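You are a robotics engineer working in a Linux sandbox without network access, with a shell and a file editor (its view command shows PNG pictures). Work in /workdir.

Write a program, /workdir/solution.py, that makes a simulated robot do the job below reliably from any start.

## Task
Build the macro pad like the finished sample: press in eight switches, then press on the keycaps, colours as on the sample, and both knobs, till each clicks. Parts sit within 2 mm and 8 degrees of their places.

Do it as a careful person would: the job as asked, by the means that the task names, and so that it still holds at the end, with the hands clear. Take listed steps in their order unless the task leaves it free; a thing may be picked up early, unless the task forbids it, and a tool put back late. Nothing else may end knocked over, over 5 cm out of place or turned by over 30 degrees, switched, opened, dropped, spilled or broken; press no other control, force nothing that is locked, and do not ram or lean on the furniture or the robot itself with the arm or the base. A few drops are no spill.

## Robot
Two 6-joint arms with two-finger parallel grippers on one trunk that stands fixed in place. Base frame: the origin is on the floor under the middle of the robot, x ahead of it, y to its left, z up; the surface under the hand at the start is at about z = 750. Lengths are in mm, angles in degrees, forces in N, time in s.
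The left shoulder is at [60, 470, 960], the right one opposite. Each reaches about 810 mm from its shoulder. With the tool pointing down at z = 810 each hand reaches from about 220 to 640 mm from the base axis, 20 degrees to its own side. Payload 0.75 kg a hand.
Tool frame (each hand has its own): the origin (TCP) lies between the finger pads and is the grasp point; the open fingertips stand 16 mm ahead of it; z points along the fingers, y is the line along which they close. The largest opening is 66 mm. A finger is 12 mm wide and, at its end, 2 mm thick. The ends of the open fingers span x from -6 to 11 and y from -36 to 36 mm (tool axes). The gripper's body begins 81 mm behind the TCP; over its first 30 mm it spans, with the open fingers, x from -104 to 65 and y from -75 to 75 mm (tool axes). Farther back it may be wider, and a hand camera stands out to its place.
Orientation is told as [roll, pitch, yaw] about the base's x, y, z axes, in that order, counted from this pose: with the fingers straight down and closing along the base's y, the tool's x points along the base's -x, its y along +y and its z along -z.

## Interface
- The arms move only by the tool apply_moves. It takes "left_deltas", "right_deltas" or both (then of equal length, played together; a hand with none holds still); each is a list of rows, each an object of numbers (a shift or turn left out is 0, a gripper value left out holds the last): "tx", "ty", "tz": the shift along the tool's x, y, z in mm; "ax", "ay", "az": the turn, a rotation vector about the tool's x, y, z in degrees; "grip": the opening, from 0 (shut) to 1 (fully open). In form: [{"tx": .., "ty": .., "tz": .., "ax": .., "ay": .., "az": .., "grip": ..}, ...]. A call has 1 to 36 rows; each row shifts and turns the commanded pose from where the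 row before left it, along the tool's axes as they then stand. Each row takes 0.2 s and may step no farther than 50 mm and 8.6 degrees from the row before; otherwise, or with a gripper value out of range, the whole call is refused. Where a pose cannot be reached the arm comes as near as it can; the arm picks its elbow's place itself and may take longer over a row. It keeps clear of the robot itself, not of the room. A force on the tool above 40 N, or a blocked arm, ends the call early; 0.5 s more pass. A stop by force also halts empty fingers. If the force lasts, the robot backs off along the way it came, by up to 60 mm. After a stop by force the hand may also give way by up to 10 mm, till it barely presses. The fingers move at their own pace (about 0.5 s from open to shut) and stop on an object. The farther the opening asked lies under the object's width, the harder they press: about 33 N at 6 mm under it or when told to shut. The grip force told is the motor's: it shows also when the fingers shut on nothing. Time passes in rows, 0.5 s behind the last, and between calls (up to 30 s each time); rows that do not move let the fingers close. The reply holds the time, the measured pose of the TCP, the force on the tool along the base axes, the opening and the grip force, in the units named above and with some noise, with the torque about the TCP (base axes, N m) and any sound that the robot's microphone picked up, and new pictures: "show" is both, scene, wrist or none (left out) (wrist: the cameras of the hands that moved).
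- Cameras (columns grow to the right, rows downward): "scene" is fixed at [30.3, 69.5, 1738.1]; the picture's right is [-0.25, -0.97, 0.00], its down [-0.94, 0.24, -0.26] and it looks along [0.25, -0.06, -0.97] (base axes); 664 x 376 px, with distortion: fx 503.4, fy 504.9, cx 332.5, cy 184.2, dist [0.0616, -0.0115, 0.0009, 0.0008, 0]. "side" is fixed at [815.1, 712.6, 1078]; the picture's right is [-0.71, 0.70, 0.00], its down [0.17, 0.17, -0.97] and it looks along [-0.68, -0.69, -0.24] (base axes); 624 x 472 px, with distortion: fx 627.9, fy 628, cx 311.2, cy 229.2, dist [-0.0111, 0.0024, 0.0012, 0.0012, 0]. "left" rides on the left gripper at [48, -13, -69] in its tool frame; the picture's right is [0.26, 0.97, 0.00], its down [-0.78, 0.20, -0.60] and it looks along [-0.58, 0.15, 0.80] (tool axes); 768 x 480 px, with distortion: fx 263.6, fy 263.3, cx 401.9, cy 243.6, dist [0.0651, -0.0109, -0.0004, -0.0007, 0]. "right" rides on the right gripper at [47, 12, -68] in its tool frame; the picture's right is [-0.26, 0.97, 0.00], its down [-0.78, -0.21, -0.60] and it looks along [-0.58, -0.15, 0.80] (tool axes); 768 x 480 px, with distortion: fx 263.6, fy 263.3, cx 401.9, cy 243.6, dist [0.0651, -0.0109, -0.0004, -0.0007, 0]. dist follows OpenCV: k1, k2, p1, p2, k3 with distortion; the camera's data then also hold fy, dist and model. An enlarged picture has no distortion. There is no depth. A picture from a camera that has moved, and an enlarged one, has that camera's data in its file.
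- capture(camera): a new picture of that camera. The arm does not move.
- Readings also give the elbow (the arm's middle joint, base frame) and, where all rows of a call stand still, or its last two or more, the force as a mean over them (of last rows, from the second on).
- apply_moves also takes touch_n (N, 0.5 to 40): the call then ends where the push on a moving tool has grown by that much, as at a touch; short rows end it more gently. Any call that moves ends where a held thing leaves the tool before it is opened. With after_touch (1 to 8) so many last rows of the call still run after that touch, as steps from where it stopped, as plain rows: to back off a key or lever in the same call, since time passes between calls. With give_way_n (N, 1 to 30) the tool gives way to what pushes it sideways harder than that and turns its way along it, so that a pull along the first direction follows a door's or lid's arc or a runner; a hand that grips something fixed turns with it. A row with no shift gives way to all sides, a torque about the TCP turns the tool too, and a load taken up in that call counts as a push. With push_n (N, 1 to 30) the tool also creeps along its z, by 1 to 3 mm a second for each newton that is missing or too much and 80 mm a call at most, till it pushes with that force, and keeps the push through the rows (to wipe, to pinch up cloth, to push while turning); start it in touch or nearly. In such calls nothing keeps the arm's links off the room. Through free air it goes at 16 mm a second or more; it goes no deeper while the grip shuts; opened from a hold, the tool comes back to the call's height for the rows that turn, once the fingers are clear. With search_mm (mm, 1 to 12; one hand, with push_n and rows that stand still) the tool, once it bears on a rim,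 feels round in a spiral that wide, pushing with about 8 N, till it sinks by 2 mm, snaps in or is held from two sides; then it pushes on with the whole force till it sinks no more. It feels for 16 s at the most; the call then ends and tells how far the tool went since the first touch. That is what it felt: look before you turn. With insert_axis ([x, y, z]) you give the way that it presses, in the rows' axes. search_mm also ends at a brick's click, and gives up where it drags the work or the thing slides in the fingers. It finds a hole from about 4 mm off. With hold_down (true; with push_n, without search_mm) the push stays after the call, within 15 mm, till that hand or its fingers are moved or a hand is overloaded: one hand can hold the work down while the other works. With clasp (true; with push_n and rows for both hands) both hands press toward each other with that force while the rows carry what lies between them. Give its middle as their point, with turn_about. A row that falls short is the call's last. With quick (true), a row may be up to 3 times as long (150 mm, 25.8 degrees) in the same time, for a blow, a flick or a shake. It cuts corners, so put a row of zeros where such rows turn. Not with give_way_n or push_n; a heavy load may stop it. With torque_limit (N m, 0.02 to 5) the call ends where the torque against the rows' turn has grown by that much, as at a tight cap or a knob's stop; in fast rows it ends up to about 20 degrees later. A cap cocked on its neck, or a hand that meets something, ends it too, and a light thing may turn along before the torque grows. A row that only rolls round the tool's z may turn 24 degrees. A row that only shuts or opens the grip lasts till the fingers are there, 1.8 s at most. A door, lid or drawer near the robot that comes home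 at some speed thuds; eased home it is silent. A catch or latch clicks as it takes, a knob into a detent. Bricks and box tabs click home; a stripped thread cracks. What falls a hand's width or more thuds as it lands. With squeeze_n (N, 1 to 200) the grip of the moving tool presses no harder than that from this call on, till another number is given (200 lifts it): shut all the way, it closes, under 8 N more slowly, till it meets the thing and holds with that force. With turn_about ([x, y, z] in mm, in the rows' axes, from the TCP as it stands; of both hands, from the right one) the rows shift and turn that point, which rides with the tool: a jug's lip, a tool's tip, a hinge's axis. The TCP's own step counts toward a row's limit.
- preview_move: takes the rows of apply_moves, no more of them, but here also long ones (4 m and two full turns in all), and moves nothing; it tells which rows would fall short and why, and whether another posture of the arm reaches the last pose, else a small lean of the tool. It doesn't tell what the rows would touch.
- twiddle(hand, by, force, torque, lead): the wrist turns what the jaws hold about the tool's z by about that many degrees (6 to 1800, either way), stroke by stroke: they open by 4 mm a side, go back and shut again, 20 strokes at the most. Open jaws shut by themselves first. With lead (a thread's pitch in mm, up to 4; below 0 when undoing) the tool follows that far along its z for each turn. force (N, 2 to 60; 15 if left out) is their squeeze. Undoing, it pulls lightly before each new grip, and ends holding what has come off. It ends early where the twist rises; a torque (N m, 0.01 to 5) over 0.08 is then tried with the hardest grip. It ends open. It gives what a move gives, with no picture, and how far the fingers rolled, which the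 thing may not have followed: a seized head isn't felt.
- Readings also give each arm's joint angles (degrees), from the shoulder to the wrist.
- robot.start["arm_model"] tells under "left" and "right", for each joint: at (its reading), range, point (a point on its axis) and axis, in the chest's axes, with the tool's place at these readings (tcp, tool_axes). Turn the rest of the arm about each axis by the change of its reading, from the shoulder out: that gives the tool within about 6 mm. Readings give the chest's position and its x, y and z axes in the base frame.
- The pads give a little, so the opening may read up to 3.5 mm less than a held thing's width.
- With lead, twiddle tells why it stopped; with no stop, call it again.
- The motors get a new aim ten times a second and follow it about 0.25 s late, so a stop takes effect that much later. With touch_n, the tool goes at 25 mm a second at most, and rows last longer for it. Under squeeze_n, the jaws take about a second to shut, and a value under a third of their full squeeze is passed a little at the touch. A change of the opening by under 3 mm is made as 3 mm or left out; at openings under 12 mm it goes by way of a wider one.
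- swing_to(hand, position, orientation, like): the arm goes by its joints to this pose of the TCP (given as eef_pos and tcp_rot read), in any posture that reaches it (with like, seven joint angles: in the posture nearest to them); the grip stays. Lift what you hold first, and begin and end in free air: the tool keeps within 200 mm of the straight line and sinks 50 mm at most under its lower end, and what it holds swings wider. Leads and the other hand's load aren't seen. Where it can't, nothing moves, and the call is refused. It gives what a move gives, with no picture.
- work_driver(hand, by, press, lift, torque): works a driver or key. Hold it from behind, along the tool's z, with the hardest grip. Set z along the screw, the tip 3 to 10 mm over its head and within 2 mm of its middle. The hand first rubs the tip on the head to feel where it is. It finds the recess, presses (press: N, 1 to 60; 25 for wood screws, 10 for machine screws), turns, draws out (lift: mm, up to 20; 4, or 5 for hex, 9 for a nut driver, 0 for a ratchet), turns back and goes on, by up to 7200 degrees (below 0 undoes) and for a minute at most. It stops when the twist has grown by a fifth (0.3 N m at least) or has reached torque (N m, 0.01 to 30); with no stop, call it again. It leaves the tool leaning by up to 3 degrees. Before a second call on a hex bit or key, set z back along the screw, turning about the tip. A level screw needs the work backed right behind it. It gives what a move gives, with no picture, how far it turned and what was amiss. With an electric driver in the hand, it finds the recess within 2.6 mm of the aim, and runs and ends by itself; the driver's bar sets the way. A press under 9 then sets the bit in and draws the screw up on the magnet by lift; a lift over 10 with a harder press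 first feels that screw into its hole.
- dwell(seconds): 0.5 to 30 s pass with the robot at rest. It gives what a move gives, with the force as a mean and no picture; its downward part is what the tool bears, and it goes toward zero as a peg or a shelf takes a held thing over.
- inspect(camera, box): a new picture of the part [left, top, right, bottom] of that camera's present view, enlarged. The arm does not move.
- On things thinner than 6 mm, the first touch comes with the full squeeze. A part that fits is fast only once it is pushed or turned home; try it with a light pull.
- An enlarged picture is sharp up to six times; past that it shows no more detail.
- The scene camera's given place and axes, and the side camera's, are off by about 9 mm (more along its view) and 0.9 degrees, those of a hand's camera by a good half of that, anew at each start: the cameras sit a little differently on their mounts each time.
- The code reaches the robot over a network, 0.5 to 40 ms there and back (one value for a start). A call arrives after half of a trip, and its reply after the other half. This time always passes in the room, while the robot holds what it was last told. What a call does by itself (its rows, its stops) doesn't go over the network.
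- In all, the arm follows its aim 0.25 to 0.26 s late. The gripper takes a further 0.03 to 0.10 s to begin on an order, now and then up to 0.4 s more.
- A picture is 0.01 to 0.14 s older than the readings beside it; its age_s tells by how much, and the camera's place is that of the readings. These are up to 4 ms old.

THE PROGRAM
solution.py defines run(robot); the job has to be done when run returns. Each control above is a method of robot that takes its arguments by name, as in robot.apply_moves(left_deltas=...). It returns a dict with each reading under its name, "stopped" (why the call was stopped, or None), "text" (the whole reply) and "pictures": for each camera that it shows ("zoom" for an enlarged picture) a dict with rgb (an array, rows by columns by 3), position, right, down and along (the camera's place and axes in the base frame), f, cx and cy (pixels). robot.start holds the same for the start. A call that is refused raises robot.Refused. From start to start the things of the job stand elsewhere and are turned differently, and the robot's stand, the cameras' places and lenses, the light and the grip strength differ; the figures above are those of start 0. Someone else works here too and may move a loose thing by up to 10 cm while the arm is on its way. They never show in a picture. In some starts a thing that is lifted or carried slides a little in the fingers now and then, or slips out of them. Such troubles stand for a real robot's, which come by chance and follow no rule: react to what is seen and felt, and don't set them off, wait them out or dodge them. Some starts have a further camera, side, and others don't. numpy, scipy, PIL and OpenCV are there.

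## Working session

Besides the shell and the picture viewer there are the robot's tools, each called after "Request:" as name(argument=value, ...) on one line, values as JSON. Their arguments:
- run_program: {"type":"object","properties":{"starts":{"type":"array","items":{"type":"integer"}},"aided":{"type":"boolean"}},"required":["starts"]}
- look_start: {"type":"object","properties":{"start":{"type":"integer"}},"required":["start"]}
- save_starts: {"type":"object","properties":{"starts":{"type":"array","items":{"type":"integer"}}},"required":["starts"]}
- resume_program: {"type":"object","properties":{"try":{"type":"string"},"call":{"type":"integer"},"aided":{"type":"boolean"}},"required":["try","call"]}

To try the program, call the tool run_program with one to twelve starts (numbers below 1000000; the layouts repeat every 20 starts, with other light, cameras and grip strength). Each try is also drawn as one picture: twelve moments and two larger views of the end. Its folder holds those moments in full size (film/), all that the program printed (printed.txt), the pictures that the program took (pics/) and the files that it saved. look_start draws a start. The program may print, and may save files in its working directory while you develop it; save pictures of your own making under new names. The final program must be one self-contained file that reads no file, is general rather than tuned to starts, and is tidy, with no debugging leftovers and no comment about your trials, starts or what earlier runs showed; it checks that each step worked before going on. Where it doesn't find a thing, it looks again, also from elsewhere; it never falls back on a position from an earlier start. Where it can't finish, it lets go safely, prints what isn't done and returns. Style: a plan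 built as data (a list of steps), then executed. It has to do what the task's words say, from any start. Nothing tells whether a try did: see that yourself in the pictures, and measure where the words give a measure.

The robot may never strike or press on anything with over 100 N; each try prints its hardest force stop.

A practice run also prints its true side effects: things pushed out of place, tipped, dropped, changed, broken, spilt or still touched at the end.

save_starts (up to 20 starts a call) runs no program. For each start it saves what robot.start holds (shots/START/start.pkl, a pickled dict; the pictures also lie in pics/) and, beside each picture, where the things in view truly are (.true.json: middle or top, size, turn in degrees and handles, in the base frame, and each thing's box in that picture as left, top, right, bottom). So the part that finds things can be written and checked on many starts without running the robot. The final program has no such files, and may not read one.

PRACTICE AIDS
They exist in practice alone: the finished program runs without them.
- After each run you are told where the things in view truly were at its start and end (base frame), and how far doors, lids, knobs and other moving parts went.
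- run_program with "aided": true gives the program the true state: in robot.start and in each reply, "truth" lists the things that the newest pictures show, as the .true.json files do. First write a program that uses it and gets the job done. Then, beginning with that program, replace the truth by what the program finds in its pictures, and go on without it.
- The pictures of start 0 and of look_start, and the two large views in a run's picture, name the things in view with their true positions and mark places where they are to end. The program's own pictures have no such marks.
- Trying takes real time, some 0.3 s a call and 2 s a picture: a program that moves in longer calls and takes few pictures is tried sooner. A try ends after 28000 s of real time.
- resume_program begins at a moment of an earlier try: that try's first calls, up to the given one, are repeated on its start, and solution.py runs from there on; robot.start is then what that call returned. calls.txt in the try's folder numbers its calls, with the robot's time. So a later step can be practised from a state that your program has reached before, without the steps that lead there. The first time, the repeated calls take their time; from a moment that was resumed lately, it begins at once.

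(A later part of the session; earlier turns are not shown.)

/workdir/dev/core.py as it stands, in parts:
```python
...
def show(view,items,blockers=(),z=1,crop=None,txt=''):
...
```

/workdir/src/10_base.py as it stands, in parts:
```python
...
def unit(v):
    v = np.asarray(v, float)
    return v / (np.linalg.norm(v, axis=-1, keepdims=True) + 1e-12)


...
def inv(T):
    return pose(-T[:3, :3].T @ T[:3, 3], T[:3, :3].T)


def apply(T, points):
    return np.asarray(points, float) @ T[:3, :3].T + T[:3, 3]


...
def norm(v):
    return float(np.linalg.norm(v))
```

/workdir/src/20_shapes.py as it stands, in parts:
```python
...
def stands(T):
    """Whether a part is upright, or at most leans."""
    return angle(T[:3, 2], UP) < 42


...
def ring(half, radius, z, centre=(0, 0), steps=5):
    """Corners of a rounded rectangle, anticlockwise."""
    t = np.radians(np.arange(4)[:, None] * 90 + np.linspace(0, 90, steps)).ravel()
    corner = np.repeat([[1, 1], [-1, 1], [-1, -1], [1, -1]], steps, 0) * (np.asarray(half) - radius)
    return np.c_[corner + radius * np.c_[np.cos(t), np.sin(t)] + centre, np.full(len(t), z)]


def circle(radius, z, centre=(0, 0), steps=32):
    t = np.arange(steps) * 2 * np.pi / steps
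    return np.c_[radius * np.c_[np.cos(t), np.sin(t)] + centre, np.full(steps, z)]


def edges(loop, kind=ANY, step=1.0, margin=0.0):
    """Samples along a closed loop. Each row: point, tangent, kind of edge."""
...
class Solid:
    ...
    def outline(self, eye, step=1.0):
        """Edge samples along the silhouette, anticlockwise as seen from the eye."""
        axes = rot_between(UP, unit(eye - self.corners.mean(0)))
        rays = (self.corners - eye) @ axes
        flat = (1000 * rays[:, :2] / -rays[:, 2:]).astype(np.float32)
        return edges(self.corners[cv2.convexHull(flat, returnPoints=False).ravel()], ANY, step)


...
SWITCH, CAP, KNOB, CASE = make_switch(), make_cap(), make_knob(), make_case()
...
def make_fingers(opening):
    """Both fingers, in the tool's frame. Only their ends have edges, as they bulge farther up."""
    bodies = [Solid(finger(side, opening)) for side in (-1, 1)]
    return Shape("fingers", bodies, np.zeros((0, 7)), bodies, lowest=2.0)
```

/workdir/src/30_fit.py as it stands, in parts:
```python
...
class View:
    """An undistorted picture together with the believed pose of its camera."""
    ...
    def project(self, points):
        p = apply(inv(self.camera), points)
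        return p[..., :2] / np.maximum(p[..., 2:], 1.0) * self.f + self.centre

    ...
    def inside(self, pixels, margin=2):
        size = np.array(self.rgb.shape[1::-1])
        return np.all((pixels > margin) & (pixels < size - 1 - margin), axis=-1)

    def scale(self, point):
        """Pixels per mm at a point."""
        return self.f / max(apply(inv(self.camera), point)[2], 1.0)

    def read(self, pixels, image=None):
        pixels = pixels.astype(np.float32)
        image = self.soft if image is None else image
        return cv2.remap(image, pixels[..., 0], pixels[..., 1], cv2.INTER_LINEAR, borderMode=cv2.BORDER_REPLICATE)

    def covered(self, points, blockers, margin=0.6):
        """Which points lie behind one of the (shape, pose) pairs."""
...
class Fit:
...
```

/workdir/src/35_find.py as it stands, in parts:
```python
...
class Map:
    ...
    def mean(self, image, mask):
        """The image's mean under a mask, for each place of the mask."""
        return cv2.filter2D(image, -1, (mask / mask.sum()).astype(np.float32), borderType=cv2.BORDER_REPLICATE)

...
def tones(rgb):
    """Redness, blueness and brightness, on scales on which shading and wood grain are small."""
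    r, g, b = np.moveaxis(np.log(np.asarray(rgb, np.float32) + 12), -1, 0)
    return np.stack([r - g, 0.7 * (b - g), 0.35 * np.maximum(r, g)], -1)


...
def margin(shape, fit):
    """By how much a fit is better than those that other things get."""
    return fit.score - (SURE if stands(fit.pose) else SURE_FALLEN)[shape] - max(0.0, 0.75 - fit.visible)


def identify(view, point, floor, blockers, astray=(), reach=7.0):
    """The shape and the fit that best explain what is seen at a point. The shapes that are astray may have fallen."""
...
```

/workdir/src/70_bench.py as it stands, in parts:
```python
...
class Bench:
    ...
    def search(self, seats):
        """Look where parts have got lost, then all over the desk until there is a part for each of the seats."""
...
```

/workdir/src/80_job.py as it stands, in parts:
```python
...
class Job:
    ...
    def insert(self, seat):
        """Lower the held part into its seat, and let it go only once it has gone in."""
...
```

```bash
cd /workdir; for d in runs/031_start41 runs/031_start48 runs/030* runs/029*; do grep -v "resync" $d/log.txt | grep -B11 "doesn't sit in" | grep "see_load\| F[036] \|check_seated\|lined\|doesn't" | cut -c1-140; done 2>/dev/null | head -90
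```

```text
  snap 45 see_load switch 0.52 v0.82 [485.4  34.7 797.9] yaw 89 tilt 1 moved [-0.8 -0.6 -0.8 -0.2 -0.1  0.5] t 279.9
     lined miss [-0.01  0.38] h 4.4 tries 4.1 stretch 573 tilt 14 lag [[-0.1, 1.0, -0.0], [-0.1, 0.5, 0.4]]
     F0 at -0.68 0.72 3.91 f [-2.2  2.6  2.6] op 14.6
     F3 at -0.58 0.75 3.02 f [ 4.2 -2.6  8.1] op 14.6
     F6 at -0.41 0.84 2.91 f [ 6.3 -4.7 13. ] op 14.6
  snap 48 check_seated switch 0.63 v1.00 [488.5  33.6 766.6] yaw -90 tilt 21 moved [  2.2   0.1   1.7  -1.  -20.8   1.7] t 295.1
press home switch 4: the part doesn't sit in switch 4
  snap 119 see_load switch 0.59 v0.83 [535.   54.7 796.6] yaw 84 tilt 0 moved [-0.1 -0.1  0.2 -0.3 -0.   0. ] t 653.9
     lined miss [-0.01 -0.52] h 5.1 tries 5.1 stretch 584 tilt 22 lag [[0.0, 0.2, -0.0], [-0.1, 0.6, -0.0]]
     F0 at -0.51 -0.31 2.69 f [-4.1  3.   1.9] op 14.6
     F3 at -0.76 -0.63 0.90 f [ 2.7 -2.5  2.5] op 14.6
     F6 at -0.86 -0.67 -0.10 f [-3.8  1.7  7. ] op 14.6
  snap 122 check_seated switch 0.62 v0.92 [536.6  54.3 767.2] yaw -95 tilt 19 moved [  0.4  -0.4   2.7 -15.9 -10.9   2.3] t 674.1
press home switch 7: the part doesn't sit in switch 7
  snap 177 see_load switch 0.56 v0.83 [529.5  40.1 790.4] yaw 86 tilt 1 moved [-0.9 -1.5  0.1 -0.2 -0.1 -0.1] t 966.2
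     lined miss [ 1.92 -0.4 ] h 6.9 tries 7.4 stretch 591 tilt 21 lag [[-0.0, 0.5, 0.3], [-0.1, 0.5, 0.1]]
     F0 at -0.28 2.06 3.02 f [-13.    9.5   2.7] op 14.6
     F3 at -0.07 2.50 3.03 f [-6.9  5.1  6.2] op 14.6
     F6 at -0.18 2.64 2.93 f [ 9.2 -6.2 12.2] op 14.6
  snap 180 check_seated switch 0.68 v0.91 [536.7  37.4 766.7] yaw -93 tilt 24 moved [  3.9  -0.4   1.5  -1.8 -23.2   1.8] t 990.1
press home switch 8: the part doesn't sit in switch 8
  snap 197 see_load switch 0.57 v0.79 [526.4  41.6 794.8] yaw 86 tilt 14 moved [-1.  -0.7  2.7  0.3 13.7  0.1] t 1065.2
     lined miss [0.24 0.01] h 4.6 tries 5.1 stretch 547 tilt 26 lag [[0.0, 0.5, 0.0], [-0.2, 0.5, 0.1]]
     F0 at -0.80 -0.06 2.80 f [-10.    6.8   2.5] op 14.3
     F3 at -1.05 0.29 1.89 f [-7.   5.8  3.5] op 14.3
     F6 at -1.02 0.39 1.79 f [-4.9  4.6  9.4] op 14.3
  snap 200 check_seated switch 0.71 v0.93 [533.2  40.3 766.9] yaw -95 tilt 26 moved [  4.9  -0.5   1.7  -1.3 -25.3  -0.9] t 1085.2
press home switch 8: the part doesn't sit in switch 8
  snap 79 see_load switch 0.60 v0.86 [423.1  83.2 794.9] yaw 93 tilt 1 moved [ 1.3 -0.8  0.3 -1.6 -0.8  0.9] t 422.2
     lined miss [-0.79 -0.16] h 4.8 tries 4.1 stretch 519 tilt 6 lag [[0.0, 0.7, 0.6], [0.0, -0.3, 1.0]]
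     F0 at 0.21 -0.72 3.09 f [-1.3  0.2  2.5] op 14.6
     F3 at 0.22 -0.62 2.79 f [ 0.4 -0.5  9.9] op 14.6
     F6 at 0.25 -0.55 2.69 f [-0.8  1.6 13.7] op 14.6
  snap 82 check_seated switch 0.78 v1.00 [423.7  80.4 766.1] yaw -87 tilt 18 moved [ -0.2  -1.9   1.  -17.2  -0.4  -0.2] t 437.4
press home switch 8: the part doesn't sit in switch 8
  snap 77 see_load switch 0.55 v0.85 [477.4  58.9 797.4] yaw -86 tilt 1 moved [ 0.5 -0.2  0.5 -0.3 -0.   0. ] t 516.5
     lined miss [-0.29 -0.51] h 3.8 tries 4.1 stretch 562 tilt 15
     F0 at 2.77 -0.45 4.85 f [ 4.2 -1.   7.1] op 14.5
  snap 80 check_seated switch 0.23 v1.00 [473.1  58.3 764.2] yaw -86 tilt 3 moved [-0.2 -0.1  1.3  0.4  3.3  0.3] t 550.0
press home switch 8: the part doesn't sit in switch 8
  snap 92 see_load switch 0.17 v0.82 [474.1  62.2 797.4] yaw 95 tilt 1 moved [-0.9  2.   0.1  0.1  0.   2.1] t 577.7
  snap 93 see_load switch 0.54 v0.90 [473.   69.3 796.2] yaw 95 tilt 12 moved [-2.   9.  -1.  11.8 -0.3  1.5] t 577.7
     lined miss [-0.2   0.48] h 2.6 tries 5.1 stretch 525 tilt 34
     F0 at -2.88 0.93 5.68 f [ 2.5 -2.4  2.8] op 14.4
  snap 96 check_seated switch 0.36 v0.92 [471.   58.7 763.9] yaw -87 tilt 3 moved [-0.5  0.2  0.5  3.6  1.3  0. ] t 614.5
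press home switch 8: the part doesn't sit in switch 8
  snap 23 see_load switch 0.59 v0.86 [469.8 140.  796.1] yaw 92 tilt 1 moved [-0.5 -1.4 -0.4  0.3 -0.   1.1] t 116.8
     lined miss [-0.21 -0.05] h 2.3 tries 5.0 stretch 529 tilt 1
     F0 at 1.17 1.16 6.42 f [0.3 0.1 3. ] op 14.5
  snap 26 check_seated switch 0.18 v1.00 [473.2 135.3 759.6] yaw -92 tilt 3 moved [-3.5 -2.3 -3.  -2.8 -0.3 -0.3] t 151.4
press home switch 1: the part doesn't sit in switch 1
  snap 57 see_load switch 0.62 v0.82 [468.9  87.3 795.7] yaw 90 tilt 1 moved [-0.7  1.2 -0.3 -0.3 -0.1 -0. ] t 336.1
     lined miss [-0.49  0.24] h 2.7 tries 3.0 stretch 542 tilt 8
     F0 at 0.74 -1.37 6.12 f [-5.6  3.6  4.1] op 14.5
  snap 60 check_seated switch 0.21 v0.95 [469.8  89.  761.5] yaw -90 tilt 7 moved [ 0.2  2.1 -1.6 -4.6 -4.9  0.3] t 368.2
press home switch 4: the part doesn't sit in switch 4
  snap 98 see_load switch 0.61 v0.83 [510.2 117.2 792.4] yaw 96 tilt 1 moved [ 0.4 -0.7  0.2 -0.3 -0.  -0.2] t 600.1
     lined miss [-1.59 -0.77] h 1.5 tries 7.1 stretch 530 tilt 22
     F0 at 3.16 -0.75 4.65 f [-9.8  6.3  4.8] op 14.5
  snap 101 check_seated switch 0.65 v1.00 [513.3 114.4 767.3] yaw -76 tilt 22 moved [  1.4  -0.9   4.  -16.1 -14.1   9.3] t 639.6
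press home switch 7: the part doesn't sit in switch 7
  snap 123 check_seated switch 0.33 v1.00 [490.3 111.9 765.6] yaw -82 tilt 1 moved [ 1.2  0.3  2.8  0.3  0.1 -2. ] t 707.1
press home switch 7: the part doesn't sit in switch 7
  snap 144 see_load switch 0.56 v0.84 [489.1 109.  801.3] yaw -80 tilt 8 moved [ 0.1 -1.3  2.3 -2.7  6.7  0.5] t 739.4
     lined miss [ 0.1  -0.06] h 3.1 tries 3.1 stretch 527 tilt 10
     F0 at -2.02 -0.49 6.41 f [-5.1  5.1  5.5] op 14.3
  snap 147 check_seated switch 0.28 v0.88 [485.1 111.  759.8] yaw -78 tilt 0 moved [ 0.9  0.8 -3.3 -0.   0.2 -0. ] t 762.9
press home switch 7: the part doesn't sit in switch 7
  snap 27 see_load switch 0.61 v0.86 [418.9 251.4 796.3] yaw 91 tilt 1 moved [ 0.3 -0.6 -0.1 -0.3 -0.2  0.1] t 184.9
     lined miss [-0.11 -0.32] h 2.7 tries 4.0 stretch 416 tilt 0
     F0 at -1.49 0.42 5.27 f [-2.6  0.4  2.6] op 14.4
  snap 30 check_seated switch 0.56 v1.00 [416.2 255.3 767.1] yaw -84 tilt 15 moved [  0.4   0.7   4.4   7.5 -12.4   4.1] t 217.9
press home switch 2: the part doesn't sit in switch 2
  snap 39 see_load switch 0.56 v0.82 [416.6 254.8 798.8] yaw 91 tilt 10 moved [ 0.8  0.7  0.8  3.3 -9.2 -0.4] t 239.0
     lined miss [ 0.49 -0.06] h 2.8 tries 0.0 stretch 419 tilt 14
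     F0 at -1.06 1.27 6.23 f [-2.6  2.2  6.2] op 14.1
  snap 42 check_seated switch 0.21 v0.70 [423.1 259.3 767.9] yaw -93 tilt 9 moved [-1.5 -4.7  5.7  4.8  8.2  0.7] t 265.1
press home switch 2: the part doesn't sit in switch 2
     F0 at -0.04 0.18 17.87 f [-4.8  3.   2.8] op 0.0
     F3 at -0.14 0.17 17.87 f [ 0.8 -0.6  7. ] op 0.0
     F6 at -0.15 0.27 17.77 f [ 2.9 -0.4 11.3] op 0.0
  snap 106 check_seated switch 0.61 v1.00 [469.7 233.5 766.3] yaw -95 tilt 20 moved [ 0.5  1.7  3.2 19.8 -0.8 -1.8] t 683.0
press home switch 8: the part doesn't sit in switch 8
     F0 at 0.17 0.77 17.75 f [-2.6  1.2  5. ] op 0.0
     F3 at 0.16 0.87 17.74 f [-5.6  3.   7.1] op 0.0
     F6 at 0.09 0.87 17.75 f [-6.   3.5  9.1] op 0.0
  snap 125 check_seated switch 0.39 v1.00 [467.2 237.6 769.2] yaw -90 tilt 19 moved [ 1.4  3.1  6.4 18.6 -2.9  2.4] t 775.4
press home switch 8: the part doesn't sit in switch 8
     F3 at -0.68 1.28 4.90 f [ 6.8 -3.5 10.3] op 14.5
     F6 at -0.63 1.30 4.92 f [ 2.5 -1.2 11.7] op 14.5
```

```bash
cd /workdir; grep -n "inspect\|swing" runs/031_start52/calls.txt | sed -n 10,32p | cut -c1-120; python3 - <<'E'
import cv2,numpy as np,glob,json
fs=sorted(glob.glob('/workdir/runs/031_start52/pics/0[2-5]*_zoom.png'))
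fs=[f for f in fs if 25<=int(f.split('/')[-1][:3])<=51][:16]
ims=[]
for f in fs:
    im=cv2.resize(cv2.imread(f),(448,280)); cv2.putText(im,f.split('/')[-1],(5,20),0,.6,(0,255,255),2); ims.append(im)
while len(ims)%4: ims.append(ims[0]*0)
cv2.imwrite('/workdir/dev/o.png',np.vstack([np.hstack(ims[i:i+4]) for i in range(0,len(ims),4)]))
E
```

```text
14:14 12.4 s inspect
15:15 12.8 s inspect
16:16 13.1 s inspect
18:18 15.8 s inspect
19:19 16.1 s inspect
20:20 16.4 s inspect
22:22 18.7 s inspect
24:24 21.1 s inspect
26:26 23.1 s inspect
28:28 25.6 s inspect
30:30 28.3 s inspect
31:31 28.4 s inspect
34:34 35.2 s inspect
35:35 35.5 s inspect
37:37 37.5 s inspect
38:38 37.8 s inspect
39:39 38.1 s inspect
40:40 38.4 s inspect
41:41 39.4 s swing_to
43:43 42.0 s inspect
44:44 42.3 s inspect
46:46 45.1 s inspect
47:47 45.4 s inspect
```

View /workdir/dev/o.png

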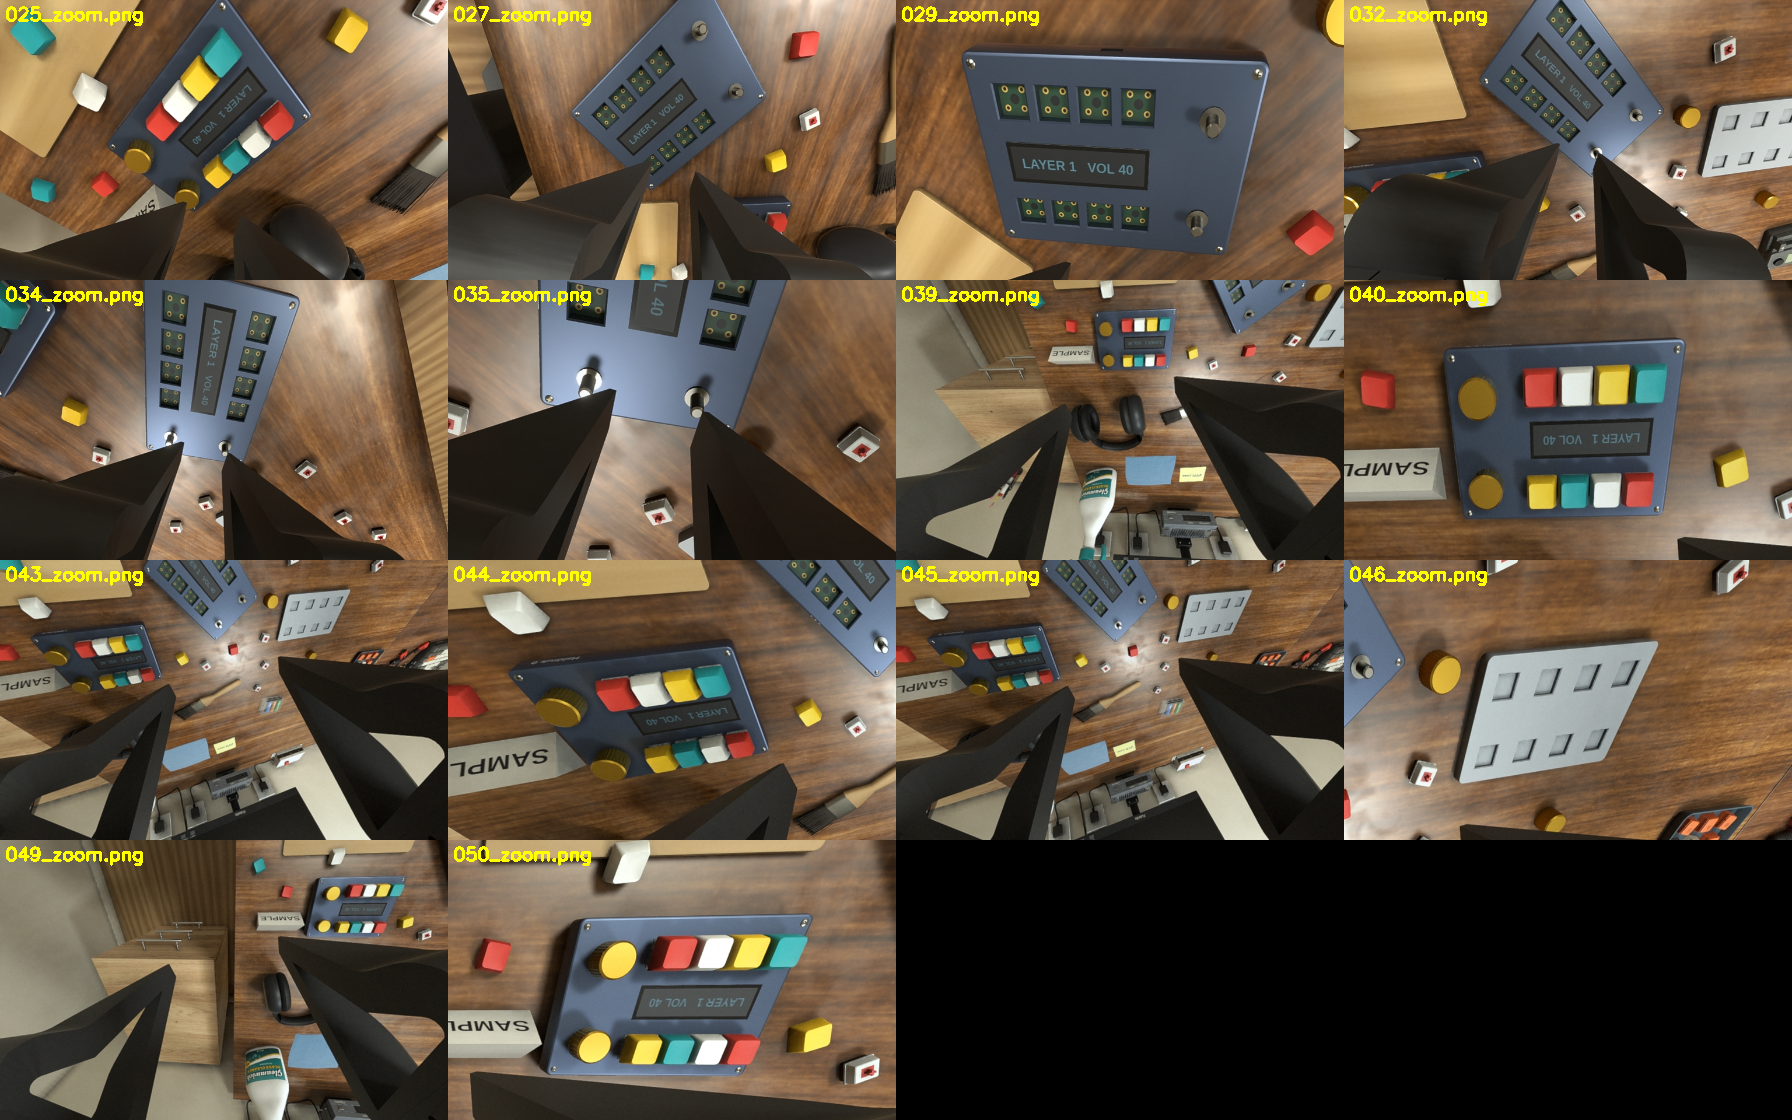

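```bash
cd /workdir; cat dev/core.py | head -30; cat dev/exp10.py; du -sh runs; ls runs | tr '\n' ' '; grep -l "id .* t\(8\|9\|1[0-9]\)[0-9] " runs/*/log.txt | while read f; do echo $f $(grep -c " id " $f) $(grep " id " $f | awk '$5>0.5' | grep -c " t\([5-9]\|1[0-9]\)[0-9] "); done
```

```text
import glob,sys,pickle,time
sys.path.insert(0,'/workdir/dev')
for f in sorted(glob.glob('/workdir/src/[0-8]*.py')): exec(compile(open(f).read(),f,'exec'),globals())
from plot import grid,panel
np.set_printoptions(suppress=True,linewidth=200,precision=2)
def cam_of(p):
    u,_,vt=np.linalg.svd(np.array([p['right'],p['down'],p['along']]).T); return pose(p['position'],u@vt)
def show(view,items,blockers=(),z=1,crop=None,txt=''):
    im=cv2.resize(view.rgb[...,::-1],None,fx=z,fy=z,interpolation=cv2.INTER_AREA if z<1 else cv2.INTER_CUBIC).copy()
    for k,(shape,T) in enumerate(items):
        rows=shape.samples(T,view.eye); P=apply(T,rows[:,:3]); P=P[~view.covered(P,[b for b in blockers if b[1] is not T])]
        for u in (view.project(P)+.5)*z-.5:
            if abs(u).max()<5000: cv2.circle(im,(int(u[0]*16),int(u[1]*16)),13,[(0,255,0),(255,0,255),(255,255,0)][k%3],-1,cv2.LINE_AA,4)
    if crop:
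        c=(view.project(apply(items[0][1],items[0][0].centre))*z).astype(int); c=np.clip(c,crop,np.maximum(crop,np.array(im.shape[1::-1])-crop)); im=im[c[1]-crop:c[1]+crop,c[0]-crop:c[0]+crop].copy()
    cv2.putText(im,txt,(3,14),0,.45,(0,0,0),3);cv2.putText(im,txt,(3,14),0,.45,(255,255,0))
    return im

def dropall(job):
    b=job.bench; L=b.arms[0]; rng=np.random.default_rng(int(L.q[0]*100)%1000)
    parts=[p for p in b.loose if p.centre[1]>20]
    parts=[p for p in parts if p.shape is KNOB]+[p for p in parts if p.shape is CAP][:4]+[p for p in parts if p.shape is SWITCH][:5]
    for k,part in enumerate(parts):
        try:
            starts=ways([L],part.shape,all_sides(part.shape,part.pose),WIDE,b.obstacles(part))
            job.pick(part,best_route(starts,starts))
            c=part.centre
            T=shifted(L.tool,(LOW-L.tool[2,3])*UP)
            T=pose(T[:3,3],T[:3,:3]@rot([0,rng.uniform(-1,1)*20+(45 if k%2 else -10),0]))
            L.go(shifted(L.tool,40*UP),T)
            job.load=None; L.set_grip(40); L.play([{}]*3)
            print('DROPPED',part.shape.name,c.round())
            b.overlook(L,np.r_[c[:2],760],200,15,grip=66)
            v=L.look(L.box_around(np.r_[c[:2],760]+box_corners((-75,75),(-110,110),(0,))))
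            snap(v,[],'over '+part.shape.name)
            pts=[p for p,m in spots(v,np.r_[c[:2],760],(75,110)) if m>.1 and all(beyond_pad(pad,p)>0 for pad in b.pads.values()) and all(norm((p-o.centre)[:2])>13 for o in b.loose)]
            pts=sorted(pts,key=lambda p:norm(p-c))[:1]
            for p in pts:
                snap(L.look(L.box_around(p+box_corners((-25,25),(-25,25),(0,)))),[],f'{part.shape.name} far {p.round()}')
                for yaw in (0,90):
                    try: L.travel(L.posture(pose(p+45*UP,tool_turn(L.chain.heading(p)+yaw))),830,grip=32)
                    except Unreachable: continue
                    snap(L.look(L.box_around(p+box_corners((-20,20),(-20,20),(-10,10)))),[],f'{part.shape.name} near {p.round()}',L.fingers)
                b.loose.append(Part(part.shape,flat_pose(p-part.shape.centre),part.colour,0))
        except Trouble as t: print('TROUBLE',t); job.recover()
PLAN[3:]=[Step('drop',dropall,(),1),PLAN[-1]]
9.6G	runs
002_start0 003_start0 003_start1 003_start2 004_start0 005_start0 006_start0 006_start10 006_start7 007_start0 008_start0 009_start0 010_start0 011_start0 011_start7 012_start0 013_start0 014_start0 015_start0 016_start1 016_start15 017_start22 017_start24 017_start25 017_start26 017_start28 017_start31 017_start32 017_start34 017_start38 017_start39 018_start0 018_start2 019_start0 020_start0 020_start2 021_start0 021_start2 021_start24 021_start7 022_start2 023_start0 023_start2 023_start24 023_start7 024_start0 024_start2 024_start7 025_start0 026_start1 026_start11 026_start13 026_start4 027_start13 028_start1 028_start13 029_start1 029_start11 029_start13 029_start15 030_start13 030_start3 030_start5 031_start41 031_start43 031_start45 031_start46 031_start48 031_start49 031_start50 031_start52 031_start53 031_start54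 runs/026_start11/log.txt 43 0
runs/026_start13/log.txt 155 9
runs/029_start1/log.txt 424 10
runs/029_start11/log.txt 100 17
runs/029_start13/log.txt 42 0
runs/030_start13/log.txt 15 0
runs/030_start3/log.txt 46 0
runs/030_start5/log.txt 25 0
runs/031_start46/log.txt 260 15
runs/031_start53/log.txt 72 10
runs/031_start54/log.txt 33 0
```

```bash
cd /workdir; df -h . | tail -1; nproc; grep -l DROPPED runs/*/log.txt runs/*/printed.txt; cat > dev/c1.py <<'E'
import sys; sys.path.insert(0,'dev')
from core import *
import re
SH={s.name:s for s in (SWITCH,CAP,KNOB)}
def load(f):
    d=pickle.load(open(f,'rb')); return View(d['pic'],d['camera']),d
if __name__=='__main__':
    out=[]
    # dropped parts: identify afresh
    for f in sorted(glob.glob('runs/025*/s*.pkl')+glob.glob('runs/024*/s*.pkl')+glob.glob('runs/027*/s*.pkl')):
        v,d=load(f)
        m=re.search(r'(\w+) (far|near) \[(.*)\]',d['txt'])
        if m: out.append((f,d['txt']))
    print(len(out),out[:5])
E
python3 dev/c1.py
```

```text
/dev/vda        252G   12G   71G  14% /
2
runs/024_start0/log.txt
runs/024_start2/log.txt
runs/024_start7/log.txt
37 [('runs/024_start0/s022.pkl', '22 knob far [224. 144. 759.]'), ('runs/024_start0/s023.pkl', '23 knob near [224. 144. 759.]'), ('runs/024_start0/s024.pkl', '24 knob near [224. 144. 759.]'), ('runs/024_start0/s036.pkl', '36 cap far [277.  39. 759.]'), ('runs/024_start0/s037.pkl', '37 cap near [277.  39. 759.]')]
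```

```bash
cd /workdir; cat > dev/c2.py <<'E'
import sys; sys.path.insert(0,'dev')
from c1 import *
out=[]
for f in sorted(glob.glob('runs/024*/s*.pkl')):
    v,d=load(f); m=re.search(r'(\w+) (far|near) \[(.*)\]',d['txt'])
    if m:
        p=np.array(m.group(3).split(),float); sh=SH[m.group(1)]
        bl=[(make_fingers(32),T) for n,T in d['blockers']]
        try: s,fit=identify(v,p,750,bl,[sh],reach=9)
        except Lost: continue
        out.append((f,s.name,fit.pose,fit.score,fit.visible))
for f in sorted(glob.glob('runs/02[6-9]*/s*.pkl')+glob.glob('runs/03*/s*.pkl')):
    d=pickle.load(open(f,'rb')); m=re.search(r'id (\w+) ([\d.]+) v([\d.]+)',d['txt'])
    if m:
        T=d['items'][0][1]; sh=SH[m.group(1)]; fit=Fit(T,float(m.group(2)),float(m.group(3)),None)
        if margin(sh,fit)>-0.14: out.append((f,sh.name,T,fit.score,fit.visible))
pickle.dump(out,open('dev/ids.pkl','wb')); print(len(out),sum(not stands(o[2]) for o in out))
E
time python3 dev/c2.py
```

```text
513 178
real	1m8.563s
user	1m1.913s
sys	0m1.692s
```

```bash
cd /workdir; cat > dev/c3.py <<'E'
import sys; sys.path.insert(0,'dev')
from c1 import *
def pts(*loops): return np.vstack([edges(l,step=2.0)[:,:3] for l in loops])
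LIGHT={SWITCH:pts(ring(7.05,.9,8.2),ring(4.8,0,11.6)),CAP:pts(ring(8.9,1.1,2),ring(8.1,1.5,6.5),ring(4.5,0,10.9),ring(8.4,.5,0)),
       KNOB:pts(circle(10.05,4),circle(10.05,11),circle(6,16),circle(7,0))}
DARKP={SWITCH:pts(ring(6.95,.6,2.8),ring(4.5,0,0))}
def seen(view,shape,T,P):
    P=apply(T,P); P=P[~view.covered(P,[(shape,T)],-0.15)]
    px=view.project(P); px=px[view.inside(px)]
    return tones(view.read(px[None],view.rgb)[0]) if len(px) else np.zeros((0,3))
def feats(view,shape,T):
    own=seen(view,shape,T,LIGHT[shape])
    if len(own)<3: return None
    med=np.median(own,0)
    h=own[:,:2]/np.maximum(np.linalg.norm(own[:,:2],axis=1,keepdims=True),.45)
    uni=(np.linalg.norm(h-np.median(h,0),axis=1)<.35).mean()
    c=view.project(apply(T,shape.centre)); o=view.project(apply(T,shape.hull.outline(apply(inv(T),view.eye),2.0)[:,:3]))
    out=tones(view.read((o+unit(o-c)*4*view.scale(T[:3,3]))[None],view.rgb)[0])
    dk=seen(view,shape,T,DARKP[shape]) if shape is SWITCH else []
    hi=np.percentile(own[:,2],75)
    return dict(a=med[0],b=med[1],hi=hi,uni=uni,out=np.percentile(np.linalg.norm(out-[*med[:2],hi],axis=1),30),rel=hi-np.median(out[:,2]),dk=hi-np.median(dk[:,2]) if len(dk)>3 else np.nan)
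if __name__=='__main__':
    ids=pickle.load(open('dev/ids.pkl','rb'))
    name,fallen,lo=sys.argv[1],int(sys.argv[2]),float(sys.argv[3]); hi=float(sys.argv[4]) if len(sys.argv)>4 else 9
    ims=[]
    sel=[o for o in ids if o[1]==name and (not stands(o[2]))==fallen and lo<margin(SH[name],Fit(o[2],o[3],o[4],None))<hi]
    sel=sorted(sel,key=lambda o:-o[3]); print(len(sel))
    if len(sel)>60: sel=[sel[int(i)] for i in np.linspace(0,len(sel)-1,60)]
    for f,n,T,sc,vis in sel:
        v,d=load(f); sh=SH[n]; F=feats(v,sh,T)
        if F is None: continue
        z=4.2/v.scale(T[:3,3]); im=show(v,[(sh,T)],z=z,crop=90); im=cv2.resize(im,(180,180))
        for k,t in enumerate([f'{sc:.2f} z{apply(T,sh.centre)[2]:.0f} u{F["uni"]:.2f}',f'{F["a"]:.2f} {F["b"]:.2f} h{F["hi"]:.2f}',f'o{F["out"]:.2f} r{F["rel"]:.2f} d{F["dk"]:.2f}']):
            y=(13,160,175)[k]; cv2.putText(im,t,(2,y),0,.45,(0,0,0),3);cv2.putText(im,t,(2,y),0,.45,(255,255,0))
        ims.append(im)
    while len(ims)%10: ims.append(ims[0]*0)
    cv2.imwrite('dev/o.png',np.vstack([np.hstack(ims[i:i+10]) for i in range(0,len(ims),10)]))
E
python3 dev/c3.py switch 1 -0.12; cp dev/o.png dev/o2.png; python3 dev/c3.py cap 1 -0.14
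```

```text
91
28
```

View /workdir/dev/o2.png

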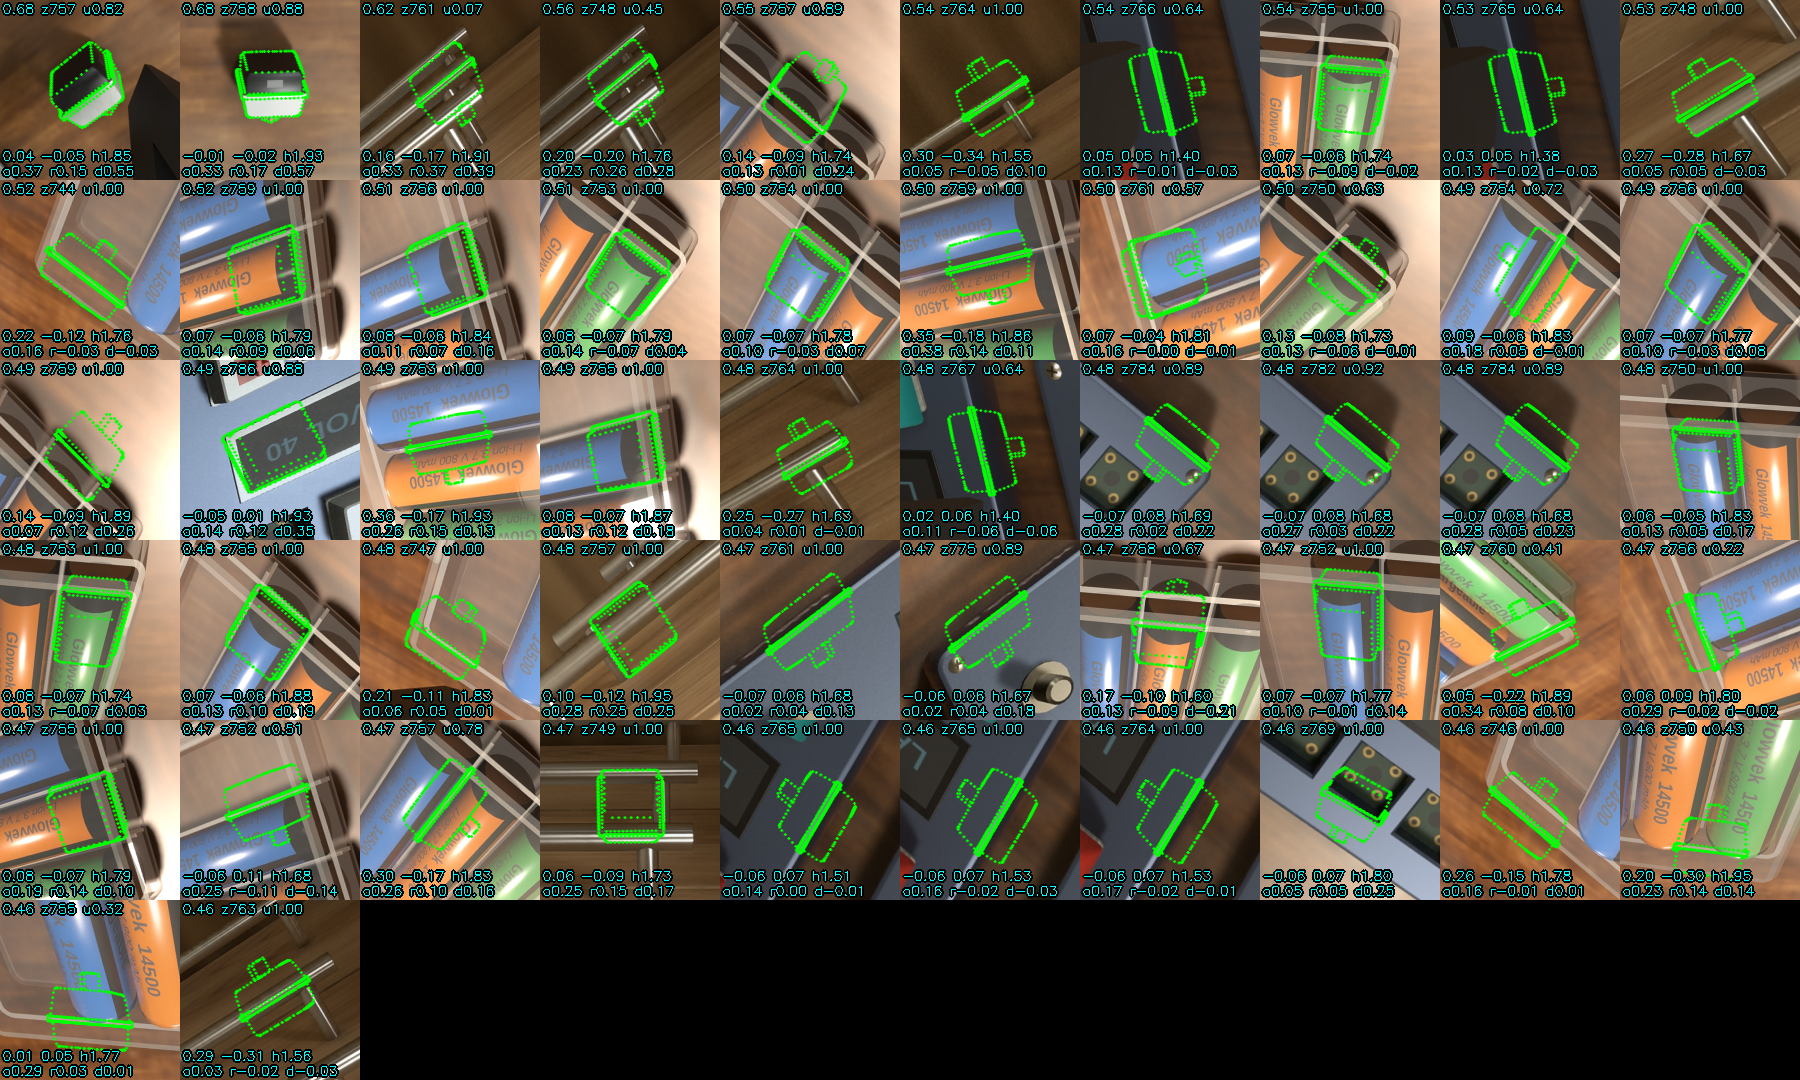

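View /workdir/dev/o.png

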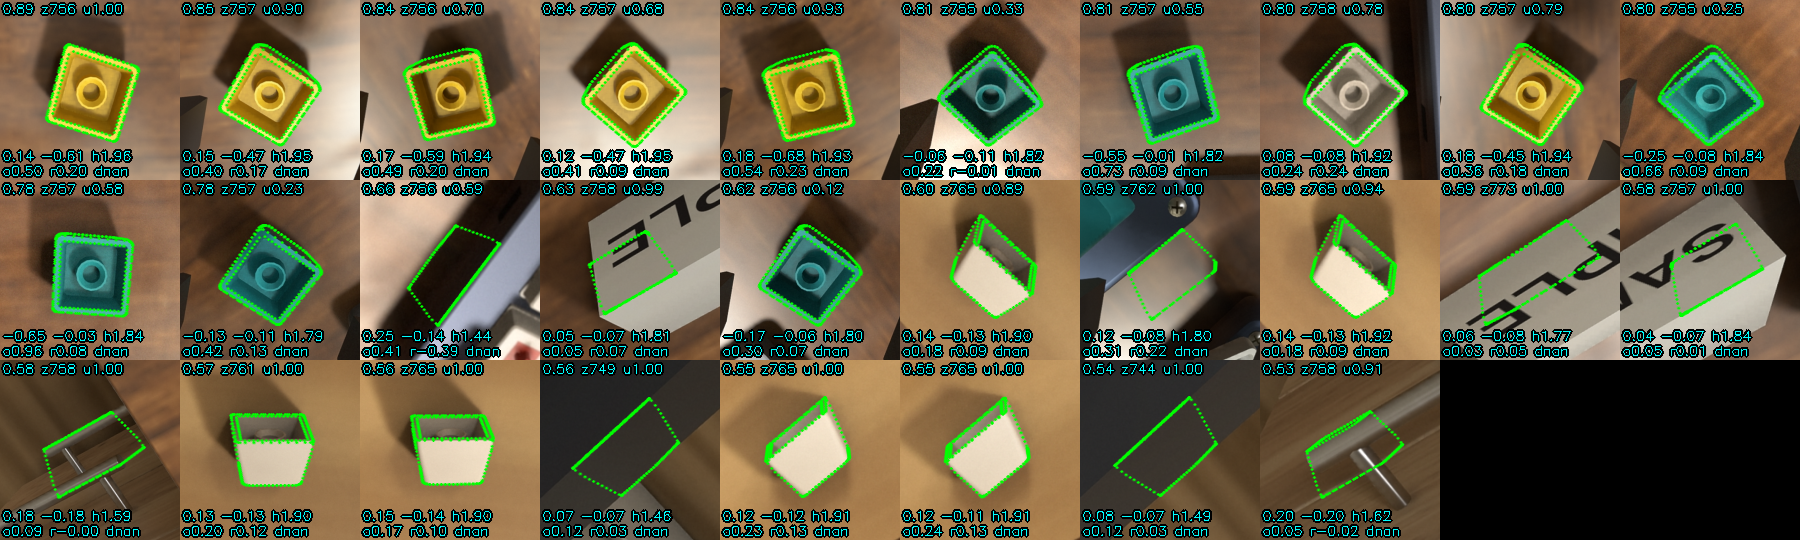

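```bash
cd /workdir; python3 dev/c3.py knob 1 -0.14; cp dev/o.png dev/o2.png; python3 dev/c3.py cap 0 -0.06 0.1; cp dev/o.png dev/o3.png;  python3 dev/c3.py knob 0 -0.1 0.1; python3 - <<'E'
import cv2,numpy as np
a=[cv2.imread(f'/workdir/dev/{n}.png') for n in ('o2','o3','o')]
a=[x[:540] for x in a]
cv2.imwrite('/workdir/dev/o.png',np.vstack(a))
E
```

```text
27
57
0Traceback (most recent call last):
  File "/workdir/dev/c3.py", line 37, in <module>
    cv2.imwrite('dev/o.png',np.vstack([np.hstack(ims[i:i+10]) for i in range(0,len(ims),10)]))
                            ~~~~~~~~~^^^^^^^^^^^^^^^^^^^^^^^^^^^^^^^^^^^^^^^^^^^^^^^^^^^^^^^^
    return _nx.concatenate(arrs, 0, dtype=dtype, casting=casting)
           ~~~~~~~~~~~~~~~^^^^^^^^^^^^^^^^^^^^^^^^^^^^^^^^^^^^^^^
ValueError: need at least one array to concatenate
```

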